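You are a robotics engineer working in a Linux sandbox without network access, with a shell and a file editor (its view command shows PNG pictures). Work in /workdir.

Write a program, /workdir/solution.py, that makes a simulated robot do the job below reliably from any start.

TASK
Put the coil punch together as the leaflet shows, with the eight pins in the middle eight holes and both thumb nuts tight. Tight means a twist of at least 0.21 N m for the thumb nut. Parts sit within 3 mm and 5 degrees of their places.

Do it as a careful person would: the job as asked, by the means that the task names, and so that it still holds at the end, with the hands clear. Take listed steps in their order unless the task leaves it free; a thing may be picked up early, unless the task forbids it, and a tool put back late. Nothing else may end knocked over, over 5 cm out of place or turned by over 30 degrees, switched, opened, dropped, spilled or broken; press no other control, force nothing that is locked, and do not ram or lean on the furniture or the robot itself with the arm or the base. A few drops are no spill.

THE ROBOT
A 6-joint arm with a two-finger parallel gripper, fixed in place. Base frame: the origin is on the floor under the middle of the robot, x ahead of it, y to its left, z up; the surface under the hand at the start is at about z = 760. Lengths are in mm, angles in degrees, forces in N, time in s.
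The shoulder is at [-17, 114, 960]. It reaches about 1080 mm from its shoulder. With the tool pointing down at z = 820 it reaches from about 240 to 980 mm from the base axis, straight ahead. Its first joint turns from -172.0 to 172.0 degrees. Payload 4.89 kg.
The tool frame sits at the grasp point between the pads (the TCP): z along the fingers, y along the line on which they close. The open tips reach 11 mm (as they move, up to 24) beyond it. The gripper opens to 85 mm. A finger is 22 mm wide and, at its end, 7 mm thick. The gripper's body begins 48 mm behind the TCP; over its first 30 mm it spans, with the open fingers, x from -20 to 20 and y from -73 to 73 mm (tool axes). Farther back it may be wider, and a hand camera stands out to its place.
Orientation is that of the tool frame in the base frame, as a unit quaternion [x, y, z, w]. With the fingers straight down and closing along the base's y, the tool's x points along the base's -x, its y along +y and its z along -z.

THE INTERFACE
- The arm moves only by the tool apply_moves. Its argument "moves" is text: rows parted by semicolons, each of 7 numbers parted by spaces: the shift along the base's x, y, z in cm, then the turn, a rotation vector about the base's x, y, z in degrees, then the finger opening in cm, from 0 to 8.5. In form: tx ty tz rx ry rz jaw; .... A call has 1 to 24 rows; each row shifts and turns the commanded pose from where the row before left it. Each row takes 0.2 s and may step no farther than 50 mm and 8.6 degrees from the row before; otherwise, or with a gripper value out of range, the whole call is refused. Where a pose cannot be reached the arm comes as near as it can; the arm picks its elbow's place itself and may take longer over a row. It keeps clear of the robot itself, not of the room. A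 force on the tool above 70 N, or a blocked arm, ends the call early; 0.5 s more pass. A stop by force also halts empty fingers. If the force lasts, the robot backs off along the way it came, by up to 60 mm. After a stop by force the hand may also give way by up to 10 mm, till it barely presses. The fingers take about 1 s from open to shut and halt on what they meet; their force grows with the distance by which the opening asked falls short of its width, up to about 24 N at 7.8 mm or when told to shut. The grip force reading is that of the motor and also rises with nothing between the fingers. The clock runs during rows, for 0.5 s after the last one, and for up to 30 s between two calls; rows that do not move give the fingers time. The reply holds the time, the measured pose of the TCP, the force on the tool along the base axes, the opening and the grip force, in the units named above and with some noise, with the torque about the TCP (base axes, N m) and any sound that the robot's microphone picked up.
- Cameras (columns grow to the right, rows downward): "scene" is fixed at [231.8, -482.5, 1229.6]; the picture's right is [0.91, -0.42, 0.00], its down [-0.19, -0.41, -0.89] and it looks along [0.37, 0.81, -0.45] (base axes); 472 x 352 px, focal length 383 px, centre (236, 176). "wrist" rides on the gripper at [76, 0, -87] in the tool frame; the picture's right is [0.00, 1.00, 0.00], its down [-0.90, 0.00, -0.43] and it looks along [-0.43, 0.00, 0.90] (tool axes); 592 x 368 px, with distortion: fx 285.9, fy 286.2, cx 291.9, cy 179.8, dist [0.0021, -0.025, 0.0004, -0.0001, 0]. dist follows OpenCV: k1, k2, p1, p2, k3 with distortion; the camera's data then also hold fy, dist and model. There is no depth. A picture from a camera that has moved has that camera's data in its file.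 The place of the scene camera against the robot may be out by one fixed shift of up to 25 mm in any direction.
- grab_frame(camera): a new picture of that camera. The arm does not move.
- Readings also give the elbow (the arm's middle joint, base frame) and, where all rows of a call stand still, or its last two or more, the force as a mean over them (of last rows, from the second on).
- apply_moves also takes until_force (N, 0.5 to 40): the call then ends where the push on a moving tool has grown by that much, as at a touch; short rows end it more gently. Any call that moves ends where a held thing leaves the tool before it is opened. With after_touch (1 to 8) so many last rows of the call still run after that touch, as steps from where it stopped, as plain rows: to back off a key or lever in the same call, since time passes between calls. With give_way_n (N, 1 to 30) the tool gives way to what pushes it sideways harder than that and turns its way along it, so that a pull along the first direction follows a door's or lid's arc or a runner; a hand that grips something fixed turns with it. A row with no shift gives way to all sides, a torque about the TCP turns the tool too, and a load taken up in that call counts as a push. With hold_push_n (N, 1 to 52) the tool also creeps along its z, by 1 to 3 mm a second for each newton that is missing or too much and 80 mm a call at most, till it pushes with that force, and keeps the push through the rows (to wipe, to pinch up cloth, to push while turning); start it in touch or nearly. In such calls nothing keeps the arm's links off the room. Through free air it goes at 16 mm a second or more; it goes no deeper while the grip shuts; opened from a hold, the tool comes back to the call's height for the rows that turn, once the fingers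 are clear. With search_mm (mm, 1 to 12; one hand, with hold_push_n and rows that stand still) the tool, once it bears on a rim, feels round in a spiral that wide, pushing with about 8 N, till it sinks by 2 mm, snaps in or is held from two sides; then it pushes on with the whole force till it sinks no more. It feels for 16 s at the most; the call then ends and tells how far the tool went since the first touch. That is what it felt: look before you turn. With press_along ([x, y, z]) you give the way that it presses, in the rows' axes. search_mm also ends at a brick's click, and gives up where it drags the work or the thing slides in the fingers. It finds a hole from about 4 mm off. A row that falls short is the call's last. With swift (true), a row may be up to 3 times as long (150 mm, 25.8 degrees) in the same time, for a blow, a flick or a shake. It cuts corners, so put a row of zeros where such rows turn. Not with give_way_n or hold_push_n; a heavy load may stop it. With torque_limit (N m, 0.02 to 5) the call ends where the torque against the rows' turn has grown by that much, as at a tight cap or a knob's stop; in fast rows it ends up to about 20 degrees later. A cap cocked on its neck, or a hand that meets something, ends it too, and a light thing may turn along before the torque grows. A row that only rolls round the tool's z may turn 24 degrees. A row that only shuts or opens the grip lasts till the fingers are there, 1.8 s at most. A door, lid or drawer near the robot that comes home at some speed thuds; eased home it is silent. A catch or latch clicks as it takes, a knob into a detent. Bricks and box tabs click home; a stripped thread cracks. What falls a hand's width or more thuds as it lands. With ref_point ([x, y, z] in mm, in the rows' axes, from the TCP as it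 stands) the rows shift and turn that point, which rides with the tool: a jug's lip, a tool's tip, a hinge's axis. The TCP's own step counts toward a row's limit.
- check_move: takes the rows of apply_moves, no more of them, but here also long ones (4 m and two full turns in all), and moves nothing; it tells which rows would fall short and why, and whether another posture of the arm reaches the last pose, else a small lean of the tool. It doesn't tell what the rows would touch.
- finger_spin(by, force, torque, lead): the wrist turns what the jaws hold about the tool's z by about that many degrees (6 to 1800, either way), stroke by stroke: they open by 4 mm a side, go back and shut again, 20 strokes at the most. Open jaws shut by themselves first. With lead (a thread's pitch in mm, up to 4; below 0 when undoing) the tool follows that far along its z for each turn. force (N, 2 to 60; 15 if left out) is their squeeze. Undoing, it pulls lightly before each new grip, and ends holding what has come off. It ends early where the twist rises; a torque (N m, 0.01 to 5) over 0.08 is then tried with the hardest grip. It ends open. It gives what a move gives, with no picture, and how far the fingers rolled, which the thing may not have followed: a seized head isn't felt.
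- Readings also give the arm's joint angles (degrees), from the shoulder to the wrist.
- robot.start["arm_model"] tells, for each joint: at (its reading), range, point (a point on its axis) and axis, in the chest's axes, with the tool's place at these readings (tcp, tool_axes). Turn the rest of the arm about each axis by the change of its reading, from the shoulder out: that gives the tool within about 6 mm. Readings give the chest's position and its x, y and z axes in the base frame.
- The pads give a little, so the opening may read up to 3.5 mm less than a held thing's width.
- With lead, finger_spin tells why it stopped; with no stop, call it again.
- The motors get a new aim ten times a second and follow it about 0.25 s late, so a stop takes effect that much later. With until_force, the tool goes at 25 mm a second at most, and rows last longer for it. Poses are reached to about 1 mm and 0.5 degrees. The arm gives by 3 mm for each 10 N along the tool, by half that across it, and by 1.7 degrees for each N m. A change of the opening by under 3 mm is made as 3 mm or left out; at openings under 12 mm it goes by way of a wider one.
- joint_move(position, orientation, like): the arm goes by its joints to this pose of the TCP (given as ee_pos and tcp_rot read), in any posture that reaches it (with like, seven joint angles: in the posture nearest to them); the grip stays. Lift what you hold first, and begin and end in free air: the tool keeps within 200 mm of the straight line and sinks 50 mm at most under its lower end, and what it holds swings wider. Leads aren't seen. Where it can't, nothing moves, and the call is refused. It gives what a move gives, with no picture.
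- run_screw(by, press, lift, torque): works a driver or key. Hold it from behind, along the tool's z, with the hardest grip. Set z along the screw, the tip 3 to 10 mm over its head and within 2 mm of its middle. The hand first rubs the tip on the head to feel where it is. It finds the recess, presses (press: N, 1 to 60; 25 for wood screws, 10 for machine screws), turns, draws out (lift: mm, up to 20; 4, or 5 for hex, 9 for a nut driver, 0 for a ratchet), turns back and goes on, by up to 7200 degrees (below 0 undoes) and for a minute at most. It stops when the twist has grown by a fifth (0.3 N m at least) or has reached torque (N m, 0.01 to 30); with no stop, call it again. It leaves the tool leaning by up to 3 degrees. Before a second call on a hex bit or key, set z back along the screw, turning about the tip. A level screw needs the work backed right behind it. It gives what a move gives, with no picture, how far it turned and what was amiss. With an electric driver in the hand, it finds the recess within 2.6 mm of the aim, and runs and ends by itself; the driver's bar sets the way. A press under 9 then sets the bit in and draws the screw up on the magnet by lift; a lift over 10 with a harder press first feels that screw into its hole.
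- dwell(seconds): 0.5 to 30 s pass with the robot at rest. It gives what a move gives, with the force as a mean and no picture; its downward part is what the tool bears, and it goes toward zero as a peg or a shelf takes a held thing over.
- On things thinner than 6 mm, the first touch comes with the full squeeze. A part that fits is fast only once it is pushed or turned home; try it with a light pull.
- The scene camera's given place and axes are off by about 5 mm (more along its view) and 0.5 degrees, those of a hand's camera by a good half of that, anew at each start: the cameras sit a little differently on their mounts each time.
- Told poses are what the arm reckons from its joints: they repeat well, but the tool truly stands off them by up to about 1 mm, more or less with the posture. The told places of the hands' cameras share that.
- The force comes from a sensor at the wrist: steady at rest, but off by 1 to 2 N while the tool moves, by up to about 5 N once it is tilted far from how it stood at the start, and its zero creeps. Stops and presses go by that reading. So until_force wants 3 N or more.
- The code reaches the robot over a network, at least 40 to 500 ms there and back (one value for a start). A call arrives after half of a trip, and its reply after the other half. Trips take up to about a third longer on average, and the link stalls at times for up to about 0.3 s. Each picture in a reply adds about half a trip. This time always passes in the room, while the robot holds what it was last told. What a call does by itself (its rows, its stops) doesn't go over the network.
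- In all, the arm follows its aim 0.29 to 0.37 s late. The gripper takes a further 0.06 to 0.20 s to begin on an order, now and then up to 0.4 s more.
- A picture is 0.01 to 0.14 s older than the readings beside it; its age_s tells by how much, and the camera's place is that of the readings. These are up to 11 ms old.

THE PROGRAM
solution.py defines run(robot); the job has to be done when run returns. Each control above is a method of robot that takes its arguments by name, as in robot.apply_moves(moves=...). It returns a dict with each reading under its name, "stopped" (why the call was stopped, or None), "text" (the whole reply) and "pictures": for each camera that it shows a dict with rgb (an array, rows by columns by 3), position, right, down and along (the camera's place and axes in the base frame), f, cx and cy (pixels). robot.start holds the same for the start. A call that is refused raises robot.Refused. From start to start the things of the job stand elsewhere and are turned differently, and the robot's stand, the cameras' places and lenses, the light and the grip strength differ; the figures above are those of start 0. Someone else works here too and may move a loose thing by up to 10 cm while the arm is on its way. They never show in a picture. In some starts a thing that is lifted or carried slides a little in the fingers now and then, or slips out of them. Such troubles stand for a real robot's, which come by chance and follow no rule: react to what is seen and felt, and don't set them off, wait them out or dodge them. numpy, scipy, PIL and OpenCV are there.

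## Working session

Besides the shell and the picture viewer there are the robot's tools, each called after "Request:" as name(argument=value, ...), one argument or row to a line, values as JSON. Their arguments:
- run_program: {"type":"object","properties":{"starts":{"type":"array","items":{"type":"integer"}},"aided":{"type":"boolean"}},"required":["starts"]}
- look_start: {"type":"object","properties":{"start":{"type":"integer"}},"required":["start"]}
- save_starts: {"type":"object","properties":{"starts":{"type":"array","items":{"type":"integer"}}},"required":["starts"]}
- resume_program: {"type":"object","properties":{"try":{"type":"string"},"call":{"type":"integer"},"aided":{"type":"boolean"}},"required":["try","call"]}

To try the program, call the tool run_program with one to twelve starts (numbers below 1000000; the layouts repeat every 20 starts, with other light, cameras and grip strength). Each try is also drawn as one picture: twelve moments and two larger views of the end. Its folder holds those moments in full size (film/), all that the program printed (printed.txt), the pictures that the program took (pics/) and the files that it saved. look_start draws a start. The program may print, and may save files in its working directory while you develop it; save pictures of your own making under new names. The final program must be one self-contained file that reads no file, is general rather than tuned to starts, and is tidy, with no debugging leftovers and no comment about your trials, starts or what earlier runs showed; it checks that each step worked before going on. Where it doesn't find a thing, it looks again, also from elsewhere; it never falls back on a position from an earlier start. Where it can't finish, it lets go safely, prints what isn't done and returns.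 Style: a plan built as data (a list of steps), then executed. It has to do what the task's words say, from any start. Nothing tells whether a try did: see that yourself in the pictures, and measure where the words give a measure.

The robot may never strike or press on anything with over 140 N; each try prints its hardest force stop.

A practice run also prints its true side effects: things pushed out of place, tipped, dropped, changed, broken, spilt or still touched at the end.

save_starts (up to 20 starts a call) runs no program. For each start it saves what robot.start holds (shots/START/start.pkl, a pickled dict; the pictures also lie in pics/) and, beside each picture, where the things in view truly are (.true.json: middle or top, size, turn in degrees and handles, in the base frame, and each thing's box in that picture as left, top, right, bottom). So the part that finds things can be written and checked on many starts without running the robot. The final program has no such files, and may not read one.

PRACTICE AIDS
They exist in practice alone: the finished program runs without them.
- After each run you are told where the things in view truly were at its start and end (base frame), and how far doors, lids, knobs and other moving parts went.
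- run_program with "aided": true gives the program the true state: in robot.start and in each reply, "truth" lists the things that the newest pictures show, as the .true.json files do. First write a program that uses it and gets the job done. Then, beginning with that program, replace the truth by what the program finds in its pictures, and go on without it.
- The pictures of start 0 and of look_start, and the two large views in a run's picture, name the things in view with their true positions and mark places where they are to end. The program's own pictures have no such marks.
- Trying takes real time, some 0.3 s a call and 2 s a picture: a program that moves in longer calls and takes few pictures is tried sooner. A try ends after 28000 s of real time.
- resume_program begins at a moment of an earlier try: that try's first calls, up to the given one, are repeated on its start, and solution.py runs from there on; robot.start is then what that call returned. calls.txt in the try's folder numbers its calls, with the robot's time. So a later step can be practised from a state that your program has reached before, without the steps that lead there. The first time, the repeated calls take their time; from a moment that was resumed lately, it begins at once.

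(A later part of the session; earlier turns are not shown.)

```bash
cd /workdir && cat src/e_arm.py src/f_bench.py
```

```text
# ---------------------------------------------------------------- the arm

class Chain:
    """The arm's kinematics, to tell in advance which poses it reaches."""

    def __init__(self, start):
        model, used = start["arm_model"], [0, 1, 3, 4, 5, 6]
        chest = np.eye(4)
        chest[:3, :3], chest[:3, 3] = np.array(start["chest axes"]).T, start["chest position"]
        self.home = np.array(model["at"])[used]
        self.limits = np.array(model["range"])[used] + [8, -8]
        self.limits[2, 0] += 12
        self.points = apply(chest, np.array(model["point"])[used])
        self.axes = np.array(model["axis"])[used] @ chest[:3, :3].T
        tool = np.eye(4)
        tool[:3, :3], tool[:3, 3] = np.array(model["tool_axes"]).T, model["tcp"]
        self.tool = chest @ tool

    def forward(self, joints):
        """The tool's pose, and the points and axes of the joints."""
        T, points, axes = np.eye(4), [], []
        for point, axis, angle in zip(self.points, self.axes, joints - self.home):
            points.append(apply(T, point))
            axes.append(T[:3, :3] @ axis)
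            step = turn(*axis * angle)
            step[:3, 3] = point - step[:3, :3] @ point
            T = T @ step
        return T @ self.tool, np.array(points), np.array(axes)

    def azimuth(self, T):
        return np.degrees(np.arctan2(*(T[:2, 3] - self.points[0, :2])[::-1]))

    def solve(self, T):
        """The joints for a pose, elbow up and with room to spare, or None."""
        joints = self.home.copy()
        swing = self.azimuth(T) - self.azimuth(self.tool)
        joints[0] += swing
        joints[5] += swing - wrap(yaw_of(T) - yaw_of(self.tool))
        for _ in range(25):
            now, points, axes = self.forward(joints)
            miss = np.r_[T[:3, 3] - now[:3, 3], 300 * np.radians(rotvec(T[:3, :3] @ now[:3, :3].T))]
            if np.linalg.norm(miss) < 0.5:
                joints[5] = wrap(joints[5])
                within = (joints > self.limits[:, 0]) & (joints < self.limits[:, 1])
                return joints if within.all() else None
            J = np.r_[np.cross(axes, now[:3, 3] - points).T, 300 * axes.T]
            step = np.degrees(np.linalg.solve(J.T @ J + 100 * np.eye(6), J.T @ miss))
            joints += step / max(1, abs(step).max() / 25)
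            joints[2] = max(joints[2], 5)
        return None

    def between(self, A, B, step, swing):
        """Poses from A to B. The tool turns the way round that its last joint allows."""
        yaw = wrap(yaw_of(B) - yaw_of(A))
        if abs(yaw) > 10:
            rolls = [wrap(self.home[5] + self.azimuth(T) - self.azimuth(self.tool) - yaw_of(T) + yaw_of(self.tool))
                     if joints is None else joints[5] for T in (A, B) for joints in [self.solve(T)]]
            wanted = self.azimuth(B) - self.azimuth(A) - (rolls[1] - rolls[0])
            yaw += 360 * np.round((wanted - yaw) / 360)
        lean = rotvec(pose(yaw=-yaw) @ B @ inv(A))
        shift = B[:3, 3] - A[:3, 3]
        n = int(max(1, np.ceil(np.linalg.norm(shift) / step), np.ceil(np.hypot(yaw, np.linalg.norm(lean)) / swing)))
        poses = [pose(yaw=s * yaw) @ turn(*s * lean) @ A for s in np.arange(1, n + 1) / n]
        for i, T in enumerate(poses):
            T[:3, 3] = A[:3, 3] + shift * (i + 1) / n
        return poses

    def through(self, start, goals, step=40.0):
        poses = [start]
        for goal in goals:
            poses += self.between(poses[-1], goal, step, 8.0)
        return poses[1:]

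    def reaches(self, *poses):
        return all(self.solve(T) is not None for T in poses)

    def drawn_in(self, T, distance):
        """The pose, that much nearer to the robot."""
        outward = np.r_[T[:2, 3] - self.points[0, :2], 0]
        return shifted(T, -distance * outward / np.linalg.norm(outward))

    def within_reach(self, T):
        """The nearest pose toward the robot that the arm reaches."""
        nearer = (self.drawn_in(T, distance) for distance in range(0, 300, 15))
        return next((near for near in nearer if self.reaches(near)), T)


class Arm:
    """Moves the tool to poses, and takes pictures."""

    def __init__(self, robot):
        self.robot, self.chain = robot, Chain(robot.start)
        self.read(robot.start)
        self.aim, self.jaw = self.pose, min(self.opening, 85.0)
        self.mount = inv(self.pose) @ told_pose(robot.start["pictures"]["wrist"])

    def read(self, reply):
        self.reply = reply
        self.pose = np.eye(4)
        self.pose[:3, :3] = Rotation.from_quat(reply["tcp_rot"]).as_matrix()
        self.pose[:3, 3] = reply["ee_pos"]
        self.force, self.torque = np.array(reply["wrist_force"]), np.array(reply["wrist_torque"])
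        self.opening = reply["width"]

    def rows(self, poses):
        steps = [np.r_[(B[:3, 3] - A[:3, 3]) / 10, rotvec(B @ inv(A)), self.jaw / 10]
                 for A, B in zip([self.aim] + poses, poses)]
        return "; ".join(" ".join(f"{value:.4f}" for value in step) for step in steps)

    def can_follow(self, poses):
        some = poses[::-1][::len(poses) // 24 + 1][::-1]
        return not self.robot.check_move(moves=self.rows(some)).get("would fall short")

    def follow(self, poses, jaw=None, rest=0, **options):
        """Runs through the poses, a row each. Tells whether it got to the end."""
        self.jaw = self.jaw if jaw is None else float(np.clip(jaw, 0, 85))
        poses = poses + [poses[-1] if poses else self.aim] * rest
        for first in range(0, len(poses), 24):
            some = poses[first:first + 24]
            self.read(self.robot.apply_moves(moves=self.rows(some), **options))
            self.aim = some[-1]
            miss = six_of(inv(self.aim) @ self.pose)
            if self.reply["stopped"] or np.linalg.norm(miss[:3]) > 12 or np.linalg.norm(miss[3:]) > 3:
                self.aim = self.pose
                return False
        return True

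    def move(self, *goals, step=40.0, **options):
        return self.follow(self.chain.through(self.aim, goals, step), **options)

    def rise(self, height, **options):
        return self.move(raised(self.aim, height), **options)

    def grip(self, opening):
        self.follow([], jaw=opening, rest=3)

    def spin(self, **options):
        """Turns what the fingers hold, stroke by stroke. Gives the reason if it ends early."""
        self.read(self.robot.finger_spin(**options))
        self.aim, self.jaw = self.pose, self.opening
        return self.reply["stopped"]

    def settle(self, goal, point=(0, 0, 0), across=0.6, height=1.0, heading=1.0):
        """Brings a point of the tool's frame to where the goal has it, within these tolerances.

        The arm ignores tiny corrections, and lands a little differently after each larger one. So it
        steps aside and comes back, aiming off by its mean error, till it happens to land well.
        """
        self.move(goal)
        errors = []
        for _ in range(10):
            if (abs(rotvec(goal @ inv(self.pose))) < (0.45, 0.45, heading)).all():
                break
            errors.append(rotvec(self.pose @ inv(self.aim)))
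            aim = turn(*-np.mean(errors, axis=0)) @ goal
            aim[:3, 3] = self.aim[:3, 3]
            self.follow([aim @ pose(yaw=1.2), aim], rest=1)
        errors = []
        for attempt in range(24):
            miss = apply(goal, point) - apply(self.pose, point)
            if np.hypot(*miss[:2]) < across * (1 + attempt / 20) and abs(miss[2]) < height * (1 + attempt / 20):
                break
            errors.append(self.aim[:3, 3] + miss)
            aim = self.aim.copy()
            aim[:3, 3] = np.mean(errors, axis=0)
            self.follow([shifted(aim, [1.5, 1.5, 1.5]), aim], rest=1)

    def view(self):
        picture = self.robot.grab_frame(camera="wrist")["pictures"]["wrist"]
        return View(picture, self.pose, self.mount, self.opening)

# ---------------------------------------------------------------- the bench

STOCK = {BASE: 1, TRAY: 1, BLOCK: 1, CARRIER: 1, STRIPPER: 1, BAR: 1, STOP: 1, NUT: 2, SPRING: 2}


class Bench:
    """What is known of the table: the leaflet, the things of the job, bare cloth and foreign things."""

    def __init__(self, leaflet):
        self.leaflet, self.things = leaflet, []
        self.bare, self.foreign = np.zeros((0, 2)), np.zeros((0, 2))

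    def all_of(self, *kinds):
        return [thing for thing in self.things if thing.kind in kinds]

    @property
    def base(self):
        return self.all_of(BASE)[0]

    def loose(self, *kinds):
        return [thing for thing in self.all_of(*kinds) if thing not in self.base.riders]

    def others(self, thing):
        """The things that may hide a part of this one."""
        return [other for other in self.things * (thing.kind is not STUD)
                if other is not thing and apart(other.pose, thing.pose) < other.kind.radius + thing.kind.radius + 80]

    def add(self, thing):
        self.things.append(thing)
        if thing.kind is BLOCK:
            thing.riders = [Thing(PIN, thing.pose @ pose(x, y, 4)) for x, y in NESTS]
            self.things += thing.riders

    def empty_nests(self):
        block = self.all_of(BLOCK)[0]
        nests = [block.pose @ pose(x, y, 4) for x, y in NESTS]
        return [nest for nest in nests if all(apart(nest, pin.pose) > 10 for pin in block.riders)]

    def detach(self, thing):
        for other in self.things:
            other.riders = [rider for rider in other.riders if rider is not thing]

    def take_stock(self, chart):
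        """Adds the things that are still missing, and tells whether all are there now."""
        for kind, count in STOCK.items():
            missing = count - len(self.all_of(kind))
            for thing in chart.find(kind, self.things, missing) if missing else ():
                self.add(thing)
        return all(len(self.all_of(kind)) == count for kind, count in STOCK.items())

    def note_floor(self, chart):
        bare, foreign, seen = chart.floor(self.things)
        if len(seen):
            fresh = cKDTree(seen)
            self.bare, self.foreign = (np.vstack([old[fresh.query(old)[0] > 3], new])
                                       for old, new in ((self.bare, bare), (self.foreign, foreign)))

    def obstacles(self, without=()):
        points = [thing.skin for thing in self.things + [self.leaflet] if thing not in without]
        points += [np.c_[self.foreign, np.full(len(self.foreign), TABLE + z)] for z in (4, 12, 20)]
        return cKDTree(np.vstack(points), balanced_tree=False)

    def room(self, things):
        """A function that tells how far points are from these things, from foreign ones and from the cloth's edge."""
        low, high, cell = self.bare.min(0) - 60, self.bare.max(0) + 60, 4.0
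        shape = tuple(((high - low) / cell).astype(int) + 1)

        def cells(points):
            return tuple(np.moveaxis(np.clip(np.rint((points[..., :2] - low) / cell), 0, np.array(shape) - 1), -1, 0)
                         .astype(int))

        free = np.zeros(shape, bool)
        free[cells(self.bare)] = True
        free = ndimage.binary_closing(free, iterations=5)
        for points in [self.foreign, self.leaflet.skin] + [thing.skin for thing in things]:
            free[cells(points)] = False
        distance = cell * ndimage.distance_transform_edt(free)
        return lambda points: distance[cells(points)]


def gap(obstacles, points, poses, most=30.0):
    """How near these points of the tool's frame come to an obstacle, at any of the poses."""
    moved = np.vstack([apply(T, points) for T in poses])
    return min(most, obstacles.query(moved, distance_upper_bound=most)[0].min())


def headroom(obstacles, points):
    """How far these points are above the obstacles right under them."""
    low = points[points[:, 2] < points[:, 2].min() + 130]
    near = obstacles.data[obstacles.query_ball_point(low.mean(0), 220)]
    pairs = cKDTree(low[:, :2]).sparse_distance_matrix(cKDTree(near[:, :2]), 3.6, output_type="ndarray")
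    return (low[pairs["i"], 2] - near[pairs["j"], 2]).min(initial=30)


# ---------------------------------------------------------------- room for the tray

FRONT = pose(y=-133)        # where the tray stands, in the base's frame, before it is slid in
CORRIDOR = Kind("way of the tray", [Box(both(74), (-190, -70), (0, 1)), Box(both(26), (-220, -190), (0, 1))])
SLEDGE = Kind("underside of the base", [Box(both(125), both(65), (0, 1))])
DRAG_RADIUS = 105.0         # how far from its middle the friction under the base acts


def dragged(T, post, shift):
    """The poses through which the base goes while one of its posts is pulled along."""
    poses, count = [T], int(np.ceil(np.linalg.norm(shift) / 15))
    step = np.asarray(shift) / count
    for _ in range(count):
        T = poses[-1]
        x, y, _ = lever = T[:3, :3] @ (post, ROW, 0)
        swing = np.degrees((x * step[1] - y * step[0]) / (DRAG_RADIUS ** 2 + lever @ lever))
        poses.append(pose(*T[:3, 3] + lever + step, yaw_of(T) + swing) @ pose(-post, -ROW))
    return poses


def drag_plans(start, room):
    """Series of pulls on the base that leave room before its slot, as (cost, pulls, poses passed)."""
    rim = SLEDGE.footprint[(abs(SLEDGE.footprint[:, :2]) > (117, 57)).any(1)]
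    least = np.minimum(room(apply(start, rim)) - 4, 20)
    plans = [(0.0, [], [start])]
    for wanted in (12, 28, 28):
        yield sorted((plan for plan in plans if room(apply(plan[2][-1], CORRIDOR.footprint)).min() >= wanted),
                     key=lambda plan: plan[0])
        longer = []
        for cost, pulls, passed in plans:
            for post, heading in grid(POSTS, np.arange(0, 360, 30)):
                for length in (30, 60, 100, 150):
                    shift = pose(yaw=heading)[:3, 0] * length
                    poses = dragged(passed[-1], post, shift)
                    if any((room(apply(T, rim)) < least).any() for T in poses):
                        break
                    longer.append((cost + length, pulls + [(post, shift)], passed + poses))
        plans = longer


# ---------------------------------------------------------------- grips

@dataclass(eq=False)
class Grip:
    tool: np.ndarray        # the tool's pose in the part's frame
    width: float
    opening: float          # before taking and after letting go
    cost: float


def grips(width, tips, spots=((0, 0),), yaws=(0, 180), leans=(0,), room=12.0, cost=0.0, cants=(0,), lying=SAME):
    """Grips with the fingertips at that height, for a part that lies so. At yaw 0 the fingers close along y.

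    A lean turns the hand about that line; a cant tilts the line itself.
    """
    found = []
    for (x, y), yaw, lean, cant in product(spots, yaws, leans, cants):
        height = tips + 5 + 11 * np.sin(np.radians(abs(lean))) + (width + room) / 2 * np.sin(np.radians(abs(cant)))
        tool = pose(x, y, height, yaw) @ DOWN @ turn(x=cant) @ turn(y=lean) @ pose(z=5 - fingertip(width))
        found.append(Grip(inv(lying) @ tool, width, width + room, cost + abs(lean) / 5 + abs(cant)))
    return found


def turns(yaws, reversible=None):
    flips = [SAME] + ([nudged(SAME, (0, 0, 0, 180, 0, 0), reversible.middle)] if reversible else [])
    return [flip @ pose(yaw=yaw) for flip in flips for yaw in yaws]


ROUND = tuple(range(0, 360, 20))
LEANS = (0, -15, 15, -30, 30, -45, 45, -60, 60)
CANTS = (-10, 10, -20, 20)
HANDLE, MIDDLE = [(0, -72.5)], [(0, 0), (-20, 0), (20, 0)]
ALONG = MIDDLE + [(x, 0) for x in (-45, 45, -70, 70)]

# For each part: the turns that leave it the same, and the grips to fit it with.
TURNS = {TRAY: [SAME], STOP: turns((0, 180), STOP), STRIPPER: [SAME], CARRIER: [SAME], BAR: turns((0, 180)),
         SPRING: turns(ROUND, SPRING), NUT: turns(ROUND), PIN: turns(ROUND)}
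GRIPS = {TRAY: grips(13, 9, HANDLE, (-90,), room=16) + grips(13, 9, HANDLE, (90,), room=16, cost=15),
         STOP: grips(20, 5, yaws=(90, -90)),
         STRIPPER: grips(34, -1) + grips(34, 1.2, cost=10), CARRIER: grips(34, 1.2),
         BAR: grips(28, 8, [(25, 0)], (180,)) + grips(28, 8, [(-25, 0)], (0,)) + grips(28, 8, cost=10),
         SPRING: grips(18, 13, yaws=ROUND[::2]), NUT: grips(30, 3, yaws=ROUND[::2]),
         PIN: grips(11, 42.5, [(3, 0)], (180,)) + grips(11, 42.5, [(3, 0)], (0,), cost=5)}

# How a small part lies on its side, and the leaning grips with which it can be stood up from there.
LYING = {PIN: PIN.tipped(86.5), SPRING: SPRING.tipped(90), STOP: STOP.tipped(90), NUT: NUT.tipped(90)}
RIGHTING = {PIN: grips(11, 0.5, [(17.5, 0)], (180,), (-15, -20), room=9, lying=LYING[PIN]),
            SPRING: grips(17, 1, [(2, 0)], (180,), (-30,), lying=LYING[SPRING]),
            STOP: grips(56, 1, [(4, 0)], (180,), (-30,), lying=LYING[STOP]),
            NUT: grips(30, 3, [(5, 0)], (180,), (-30,), lying=LYING[NUT])}

# The grips that merely move a part.
MOVING_GRIPS = {
    TRAY: grips(13, 9, HANDLE, (90, -90), LEANS, room=16)
    + grips(3, 7, [(73, 0), (-73, 0), (73, 35), (-73, 35), (73, -35), (-73, -35)], (90, -90), LEANS, 18, 8)
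    + grips(3, 7, [(0, 55), (50, 55), (-50, 55), (45, -55), (-45, -55)], (0, 180), LEANS, 18, 8),
    STOP: grips(20, 5, yaws=(90, -90), leans=LEANS) + grips(56, 5, leans=LEANS, cost=6) + RIGHTING[STOP]
    + grips(20, 8, [(0, 0), (0, -18), (0, 18)], (90, -90), LEANS[:5], cost=6, lying=LYING[STOP]),
    STRIPPER: grips(34, 1.2, MIDDLE, leans=LEANS) + grips(34, -7, MIDDLE, leans=LEANS, cants=CANTS)
    + grips(34, 1.2, ALONG[3:], leans=LEANS[:5], cost=15),
    CARRIER: grips(34, 1.2, MIDDLE, leans=LEANS) + grips(34, -3, MIDDLE, leans=LEANS, cants=CANTS)
    + grips(34, 1.2, ALONG[3:], leans=LEANS[:5], cost=15),
    BAR: grips(28, 8, MIDDLE, leans=LEANS) + grips(28, 2, MIDDLE, leans=LEANS, cants=CANTS)
    + grips(28, 8, ALONG[3:], leans=LEANS[:5], cost=15),
    SPRING: grips(18, 7, yaws=(0,), leans=LEANS) + RIGHTING[SPRING]
    + grips(17, 2, leans=LEANS[:5], room=9, lying=LYING[SPRING])
    + grips(25, 2, yaws=(90, -90), leans=LEANS[:5], room=9, cost=5, lying=LYING[SPRING]),
    NUT: grips(30, 3, yaws=(0,), leans=LEANS) + RIGHTING[NUT] + grips(30, 5, leans=LEANS[:5], lying=LYING[NUT])
    + grips(30, 1, [(-2, 0)], (180,), (-30,), lying=NUT.tipped(180)) + grips(30, 2, yaws=(0,), lying=NUT.tipped(180)),
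    PIN: RIGHTING[PIN] + grips(11, 0.5, [(17.5, 0), (25, 0)], room=8, cost=4, lying=LYING[PIN])
    + grips(6, 0.5, [(0, 0), (-15, 0), (-25, 0)], room=8, cost=8, lying=LYING[PIN])
    + grips(11, -5, [(19, 0)], leans=LEANS[3:], room=9, lying=LYING[PIN])
    + grips(6, -6, [(0, 0), (-16, 0)], leans=LEANS[3:], room=9, cost=4, lying=LYING[PIN])}
POST_GRIPS = grips(8, 57, room=24)


def squared_up(kind, T):
    """A fitted pose, made exactly upright if it nearly rests so; a round thing is rolled to have its x downward."""
    T = min((T @ other for other in TURNS[kind]), key=lambda same: round(tilt_of(same)))
    rest = TABLE + min(kind.rests, key=lambda rest: abs(TABLE + rest - T[2, 3]))
    if tilt_of(T) < (2.5 if kind.radius > 50 else 8):
        return pose(*(T @ kind.middle)[:2, 3], rest if abs(T[2, 3] - rest) < 3.5 else T[2, 3], yaw_of(T))
    return T @ pose(yaw=np.degrees(np.arctan2(-T[2, 1], -T[2, 0]))) if kind.is_round else T
```

```bash
cd /workdir && cat src/g_hand.py
```

```text
# ---------------------------------------------------------------- looking, carrying, taking and letting go

OVERHEAD = TABLE + 360      # the hand passes over everything here, the leaflet too
CARRY = TABLE + 150         # what is carried passes over the posts here
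LOOK = 70.0                 # a part is measured from this far above its grip
NEST_DROP = 17.0            # a pin that is put back is let go this far above the bottom of its nest
FEELERS = [(0, 0), (0, 0)] + [0.8 * pose(yaw=angle)[:2, 0] for angle in (0, 180, 60, 240, 120, 300)]


def overlook(point):
    """A tool pose from which the camera looks down at a point of the table."""
    radius, azimuth = np.hypot(*point), np.degrees(np.arctan2(point[1], point[0]))
    reach = np.clip(radius - 35, 380, 780)
    lean = max(0.0, np.degrees(np.arctan2(radius - reach + 76, 445)) - 14)
    return pose(yaw=azimuth) @ pose(reach, 0, OVERHEAD) @ DOWN @ turn(y=-0.8 * lean)


class Hand:
    """The arm at the bench."""

    def __init__(self, robot):
        self.arm = Arm(robot)
        self.chain = self.arm.chain
        self.bench = self.lost = None
        self.held = self.grip = self.hold = None        # `hold` is the held thing's pose in the tool's frame

    # -- moving

    def body(self):
        """Points on the hand and its load, in the tool's frame."""
        points = hand_skin(round(self.arm.jaw))
        return np.vstack([points, apply(self.hold, self.held.kind.skin)]) if self.held else points

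    def ways(self, goal, points):
        """Waypoints to the goal: straight if it is near, else over the top and ever wider round the leaflet."""
        start = self.arm.aim
        if apart(start, goal) < 90 and angle_between(start, goal) < 30:
            yield [goal]
        for level in (CARRY, CARRY + 60, OVERHEAD - 60):
            ends = [self.chain.within_reach(raised(T, max(0.0, level - apply(T, points)[:, 2].min())))
                    for T in (start, goal)]
            yield ends + [goal]
            for detour in (70, 140, 220):
                inner = [self.chain.drawn_in(T, min(detour, max(0, np.hypot(*T[:2, 3]) - 450))) for T in ends]
                yield [ends[0], *inner, ends[1], goal]

    def travel(self, goal):
        points = self.body()[::2]
        obstacles = self.bench.obstacles(without=[self.held])
        margin = min(18.0, 0.8 * gap(obstacles, points, [self.arm.aim, goal]))
        for way in self.ways(goal, points):
            poses = self.chain.through(self.arm.aim, way)
            if (gap(obstacles, points, self.chain.through(self.arm.aim, way, 20)) >= margin
                    and self.chain.reaches(*poses[::2]) and self.arm.can_follow(poses)):
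                arrived = self.arm.follow(poses, rest=1)
                self.check_hold()
                if not arrived:
                    raise Trouble(f"the arm stopped on its way ({self.arm.reply['stopped']})")
                return
        raise Trouble("there is no free way for the hand")

    def withdraw(self):
        """Draws the hand straight up into free air."""
        height = CARRY - apply(self.arm.aim, self.body())[:, 2].min()
        if height > 0:
            self.arm.move(self.chain.within_reach(raised(self.arm.aim, height)), step=8, until_force=30)
        self.check_hold()

    def strain(self, T, rise, grip, obstacles):
        """The cost of coming down to a pose from that far above, or None if it is out of reach or too tight."""
        skin, cant = hand_skin(round(grip.opening)), abs(T[2, 1])
        if cant > 0.5 or (apply(T, skin)[:, 2] < TABLE + np.where(skin[:, 2] < -20, 8, -1.2)).any():
            return None
        low = self.chain.solve(T)
        high = None if low is None or abs(low[5]) > 157 else self.chain.solve(raised(T, rise))
        if high is None or self.chain.forward(low)[1][3:, 2].min() < TABLE + 85:
            return None
        room = gap(obstacles, skin, [raised(T, h) for h in (0, rise / 2, rise)])
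        if room < 5 and headroom(obstacles, apply(T, skin)) < -1.2:
            return None
        return 150 / max(room, 4) + 30 * cant + abs(low[5]) / 30 + max(0.0, 45 - high[2]) / 4 + abs(low[4] - 90) / 6

    # -- looking

    def view(self):
        view = self.arm.view()
        if self.held:
            self.held.pose = view.tool @ self.hold
            view.load = copy(self.held)
        return view

    def chart(self, views, middle, half):
        return Map(views, np.subtract(middle, half), np.add(middle, half), self.bench.leaflet)

    def find_leaflet(self):
        self.arm.move(raised(self.arm.aim, OVERHEAD - self.arm.aim[2, 3]), jaw=85)
        views = []
        for azimuth in (12, -20, 40, -5, 25):
            self.arm.move(pose(yaw=azimuth) @ pose(460, 0, OVERHEAD) @ DOWN @ turn(y=-42), rest=1)
            views.append(self.view())
            T, score = find_leaflet(views, pose(850, 100, TABLE, -90), (300, 750), 20, 26, 18)
            T, score = find_leaflet(views, T, (40, 30), 5, 10, 10)
            if score > 0.5 - 0.04 * len(views):
                self.bench = Bench(leaflet_thing(T))
                return
        raise Trouble("the leaflet is not to be seen")

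    def overview(self, offset=(0, 0)):
        """Pictures of the whole table, which runs to both sides of the leaflet."""
        x, y = self.bench.leaflet.pose[:2, 3]
        views = []
        for i, side in enumerate((130, -130, -390, -650)):
            for ahead in (470, 720, 970)[::1 - 2 * (i % 2)]:
                if ahead < x or side < -150:
                    self.arm.move(overlook(np.add((ahead, y + side), offset)), rest=1)
                    views.append(self.view())
        return views

    def whole_table(self):
        return (725, self.bench.leaflet.pose[1, 3] - 185), (475, 665)

    def calibrate(self):
        """Looks at the base with the hand turned three ways and moved aside, to find the camera's true mount."""
        base = self.bench.base
        above = self.chain.within_reach(pose(*base.pose[:2, 3], TABLE + 250, self.chain.azimuth(base.pose)) @ DOWN)
        above = self.chain.drawn_in(above, 30)
        views = []
        for T in (above @ pose(yaw=-90), above, raised(above @ pose(50, 40), 30), above @ pose(yaw=90)):
            self.travel(T)
            views.append(self.view())
        self.arm.mount, base.pose = calibrate(views, base.pose, self.arm.mount)

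    def sight(self, thing, views, reach=12.0, swing=5.0):
        """Measures a thing near its known pose. Tells whether it is there."""
        fit = measure(views, thing.kind, thing.pose, reach, swing, self.bench.others(thing))
        there = fit.good(0.72 if thing.kind is BASE else 0.5)
        if there:
            thing.move_to(fit.pose)
        return there

    def look_round(self, point, level):
        """Views of a point of the table from three sides, with the hand at that level or as near it as is safe."""
        above = pose(*point, level, self.chain.azimuth(pose(*point))) @ DOWN
        obstacles, views = self.bench.obstacles(), []
        for yaw in (-100, 0, 100):
            stands = (self.chain.within_reach(self.chain.drawn_in(raised(above @ pose(yaw=yaw) @ pose(x=35), up), back))
                      for up, back in ((0, 0), (40, 0), (40, 50), (90, 60), (140, 80)))
            for stand in stands:
                if gap(obstacles, self.body(), [stand]) > 25:
                    self.travel(stand)
                    views.append(self.view())
                    break
        return views

    def find_in_nest(self, pin):
        block = self.bench.all_of(BLOCK)[0]
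        self.search(block)
        views = self.look_round(block.pose[:2, 3], CARRY + 20)
        self.sight(block, views)
        for nest in self.bench.empty_nests():
            pin.pose = nest
            if refine(views, PIN, nest, (1, 1, 0.5, 1, 1, 0), self.bench.others(pin)).good(0.6, 40):
                block.riders.append(pin)
                return True
        return False

    def search(self, thing):
        """Seeks a thing that is not where it was: round that place first, then all over the table."""
        self.arm.grip(85)
        self.bench.detach(thing)
        kind, middle = thing.kind, thing.middle[:2, 3]
        if kind is PIN and self.find_in_nest(thing):
            return
        known = [other for other in self.bench.things if other is not thing and other not in thing.riders]
        for nearby in (True, False):
            views = self.look_round(middle, OVERHEAD) if nearby else self.overview() + self.overview((-60, 110))
            window = (middle, 190 + kind.radius) if nearby else self.whole_table()
            if kind in (BASE, BLOCK):
                for found in self.chart(views, *window).find(kind, like=thing):
                    return thing.move_to(found.pose)
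                continue
            for guess in hunt(views, kind, known, *window, 140 if nearby else 36)[:3]:
                thing.pose = guess.pose
                spot = thing.middle[:2, 3]
                for fit in hunt(self.look_round(spot, CARRY + 20), kind, known, spot, kind.radius + 45, 140)[:1]:
                    if fit.good(0.55):
                        return thing.move_to(squared_up(kind, fit.pose))
        thing.pose = pose(*middle, TABLE)
        raise Trouble(f"the {kind.name} is not to be found")

    # -- taking and letting go

    def check_hold(self):
        if self.held and self.arm.opening < max(self.grip.width - 5, 0.8):
            thing, self.held = self.held, None
            thing.pose = self.arm.pose @ self.hold
            self.lost = thing
            raise Trouble(f"the {thing.kind.name} has slipped out of the fingers")

    def taking(self, kind, T, grip, obstacles):
        """The cheapest of the poses that are the same as this one for that grip, as (cost, pose), or None."""
        options = [(self.strain(T @ other @ grip.tool, LOOK, grip, obstacles), T @ other) for other in TURNS[kind]]
        return min((option for option in options if option[0] is not None), key=lambda option: option[0], default=None)

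    def choose(self, thing, options, obstacles):
        """The grip of the best (cost, grip) option that can be had where the thing lies, or None."""
        best = None
        for cost, grip in sorted(options, key=lambda option: option[0]):
            if best and cost > best[0] - 5:
                break
            take = self.taking(thing.kind, thing.pose, grip, obstacles)
            if take and (not best or cost + take[0] < best[0]):
                best = (cost + take[0], take[1], grip)
                if thing.kind.is_round:
                    break
        if best:
            thing.pose = best[1]
        return best and best[2]

    def approach(self, thing, grip):
        """Looks at a thing from above its grip. Tells whether it lies as the grip was chosen for."""
        before = thing.pose
        self.travel(raised(thing.pose @ grip.tool, LOOK))
        self.arm.grip(grip.opening)
        if not self.sight(thing, [self.view()]):
            self.search(thing)
            return False
        return thing.is_at(before, 8, 4)

    def close_on(self, name, goal, grip, above=35.0):
        """Comes down round something and shuts the fingers on it."""
        self.arm.settle(raised(goal, above), across=0.4, height=0.6, heading=0.3)
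        if self.arm.move(raised(self.arm.aim, 4 - above), step=3, until_force=6):
            self.arm.rise(-4, step=1, until_force=4)
        if (self.arm.pose - goal)[2, 3] < 2.2:
            self.arm.grip(0)
            if -4.5 < self.arm.opening - grip.width < 2.5:
                return
        grip.cost += 3
        self.arm.grip(grip.opening)
        self.arm.move(raised(goal, LOOK))
        raise Trouble(f"the fingers did not get hold of the {name}")

    def take(self, thing, grip):
        self.close_on(thing.kind.name, thing.pose @ grip.tool, grip)
        self.bench.detach(thing)
        self.held, self.grip = thing, grip
        off = six_of(inv(self.arm.pose) @ thing.pose @ grip.tool)
        self.hold = motion(off * (1, 0, 1, 0, 1, 0)) @ inv(grip.tool)       # the pads centre and square it

    def lift(self, height=LOOK):
        free = self.arm.rise(min(height, 30), step=5, until_force=25)
        if free and height > 30:
            self.arm.rise(height - 30)
        self.check_hold()
        if not free:
            raise Trouble(f"the {self.held.kind.name} is caught")

    def weigh_up(self, view):
        """Measures how the thing sits in the fingers, where it may have slid or swung."""
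        view = copy(view)
        view.load = None
        kind, T = self.held.kind, view.tool @ self.hold
        pads = inv(self.hold) @ pose(z=fingertip(self.grip.width) - 6)
        yaw = 0.0 if kind.is_round else 0.5
        fit = refine([view], kind, T, (0.7, 0.7, 0.4, 0.4, 0.7, yaw), pivot=pads)
        if not fit.good(0.7):
            slid = sweep([view], kind, T, (8, 0, 8, 0, 14, 0), pivot=pads)
            other = refine([view], kind, slid, (2, 0.7, 2, 0.4, 3, yaw), pivot=pads)
            fit = other if other.support > fit.support + 0.15 else fit
        if fit.good(0.45, 15):
            self.hold = inv(view.tool) @ fit.pose
        return fit.good(0.45, 15)

    def let_go(self, rise=LOOK):
        thing, self.held = self.held, None
        thing.pose = self.arm.pose @ self.hold
        self.arm.grip(self.grip.opening)
        self.arm.move(self.chain.within_reach(raised(self.arm.aim, rise)), step=20, rest=1)

    def set_down(self, place):
        """Puts the held thing on the table."""
        thing = self.held
        if thing.kind is PIN and tilt_of(place) < 10:
            return self.put_in_nest(place)
        self.travel(raised(place @ inv(self.hold), LOOK))
        self.weigh_up(self.view())
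        goal = place @ inv(self.hold)
        self.arm.move(raised(goal, LOOK), raised(goal, 55))
        if not self.arm.move(raised(goal, 4), step=4, until_force=6) and self.height_over(place) > 9:
            self.lift()
            raise Trouble(f"something is in the way where the {thing.kind.name} was to be put down")
        self.arm.rise(-12, step=1, until_force=3)
        self.let_go()
        thing.pose = place
        if not self.sight(thing, [self.view()]):
            self.search(thing)

    def put_in_nest(self, place):
        """Brings the tip of the held pin into a nest of the block, and lets it slide home."""
        pin, block = self.held, self.bench.all_of(BLOCK)[0]
        seat = inv(block.pose) @ place
        for offset in FEELERS:
            self.travel(raised(block.pose @ seat @ inv(self.hold), 45))
            view = self.view()
            self.weigh_up(view)
            self.sight(block, [view], 6)
            self.arm.settle(raised(block.pose @ seat @ pose(*offset) @ inv(self.hold), 11), self.hold[:3, 3], 0.3)
            if self.arm.rise(-14, step=1, until_force=4):
                self.let_go()
                pin.pose = raised(block.pose @ seat, -NEST_DROP)
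                return block.riders.append(pin)
            self.lift(30)
        raise Trouble("the pin does not go back into the block")

    def height_over(self, place):
        return (self.arm.pose @ self.hold)[2, 3] - place[2, 3]

    # -- moving things on the table

    def free_places(self, thing, kept_clear=()):
        """Places for a thing on bare cloth within easy reach, the best first. It swings round with the arm."""
        room = self.bench.room([other for other in self.bench.things if other is not thing] + list(kept_clear))
        spots = np.unique(np.round(self.bench.bare / 20) * 20, axis=0)
        spare = room(spots) - thing.kind.radius
        reach = np.linalg.norm(spots - self.chain.points[0, :2], axis=1)
        cost = np.linalg.norm(spots - thing.pose[:2, 3], axis=1) - 5 * np.minimum(spare, 70)
        usable = (spare > 20) & (reach > 380 + thing.kind.radius) & (reach < 860 - thing.kind.radius)
        places = []
        for spot in spots[usable][np.argsort(cost[usable])]:
            place = pose(*spot, TABLE)
            if len(places) < 8 and all(apart(place, other) > 50 for other in places):
                swing = self.chain.azimuth(place) - self.chain.azimuth(thing.pose)
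                places.append(place @ pose(yaw=yaw_of(thing.pose) + swing))
        return places

    def havens(self, thing):
        """Places from which a part is easier to take: upright ones first, then those that lead toward standing it up."""
        kind, free = thing.kind, self.free_places(thing)
        if kind is PIN:
            yield from (raised(nest, NEST_DROP) for nest in self.bench.empty_nests())
        else:
            yield from (place @ pose(yaw=yaw) for place in free for yaw in ((0,) if kind.is_round else (35, -35, 0)))
        if kind in LYING:
            obstacles = self.bench.obstacles(without=[thing])
            for lift, place, yaw in product((0, 6), free, (180, 120, 240, 70, 290)):
                T = pose(*place[:3, 3], self.chain.azimuth(place) + yaw) @ LYING[kind]
                if self.taking(kind, T, RIGHTING[kind][0], obstacles):
                    yield raised(T, lift)
            yield from (place @ kind.tipped(180) for place in free if kind is NUT)

    def put_away(self):
        """Puts whatever the fingers hold on a free place."""
        thing = self.held
        thing.pose = self.arm.pose @ self.hold
        obstacles = self.bench.obstacles(without=[thing])
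        for place in self.havens(thing):
            put = self.taking(thing.kind, place, self.grip, obstacles)
            if put:
                return self.set_down(put[1])
        raise Trouble(f"there is no place for the {thing.kind.name}")

    def carry(self, thing, places):
        """Moves a thing to the first of these places that the hand can serve, if it still lies where it did."""
        kind, obstacles = thing.kind, self.bench.obstacles(without=[thing])
        takes = [(take[0] + grip.cost, take[1], grip) for grip in MOVING_GRIPS[kind]
                 for take in [self.taking(kind, thing.pose, grip, obstacles)] if take]
        takes.sort(key=lambda take: take[0])
        for place in places if takes else ():
            for _, turned, grip in takes[:10]:
                put = self.taking(kind, place, grip, obstacles)
                if put:
                    thing.pose = turned
                    if self.approach(thing, grip):
                        self.take(thing, grip)
                        self.lift()
                        self.set_down(put[1])
                    return
        raise Trouble(f"there is no grip for the {kind.name}")

    def post_grip(self, T, post, shift, obstacles):
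        """The tool's pose for pulling on a post of the base at this pose, or None. The pads face the pull."""
        at = pose(*apply(T, (post, ROW, 0)), np.degrees(np.arctan2(shift[1], shift[0])) - 90)
        options = []
        for grip in POST_GRIPS:
            costs = [self.strain(shifted(at @ grip.tool, way), 90, grip, obstacles) for way in (0, shift)]
            if None not in costs:
                options.append((sum(costs), at @ grip.tool))
        return min(options, key=lambda option: option[0], default=(None, None))[1]

    def drag(self, post, shift):
        """Pulls the base along the table by a post, if it still stands where it did."""
        base, grip = self.bench.base, POST_GRIPS[0]
        before, obstacles = base.pose, self.bench.obstacles(without=[base])
        self.travel(raised(self.post_grip(before, post, shift, obstacles), 90))
        self.arm.grip(grip.opening)
        if not self.sight(base, [self.view()]):
            self.search(base)
        goal = self.post_grip(base.pose, post, shift, obstacles)
        if goal is None or not base.is_at(before, 8, 4):
            return
        self.close_on("post", goal, grip, 80)
        start = self.arm.pose
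        self.arm.move(shifted(self.arm.aim, shift), step=4, until_force=35)
        self.arm.move(shifted(self.arm.pose, -shift / np.linalg.norm(shift)), rest=1)
        base.move_to(dragged(base.pose, post, (self.arm.pose - start)[:3, 3] * (1, 1, 0) + 1e-3)[-1])
        self.arm.grip(grip.opening)
        self.arm.rise(90, step=20)
        self.search(base)
```

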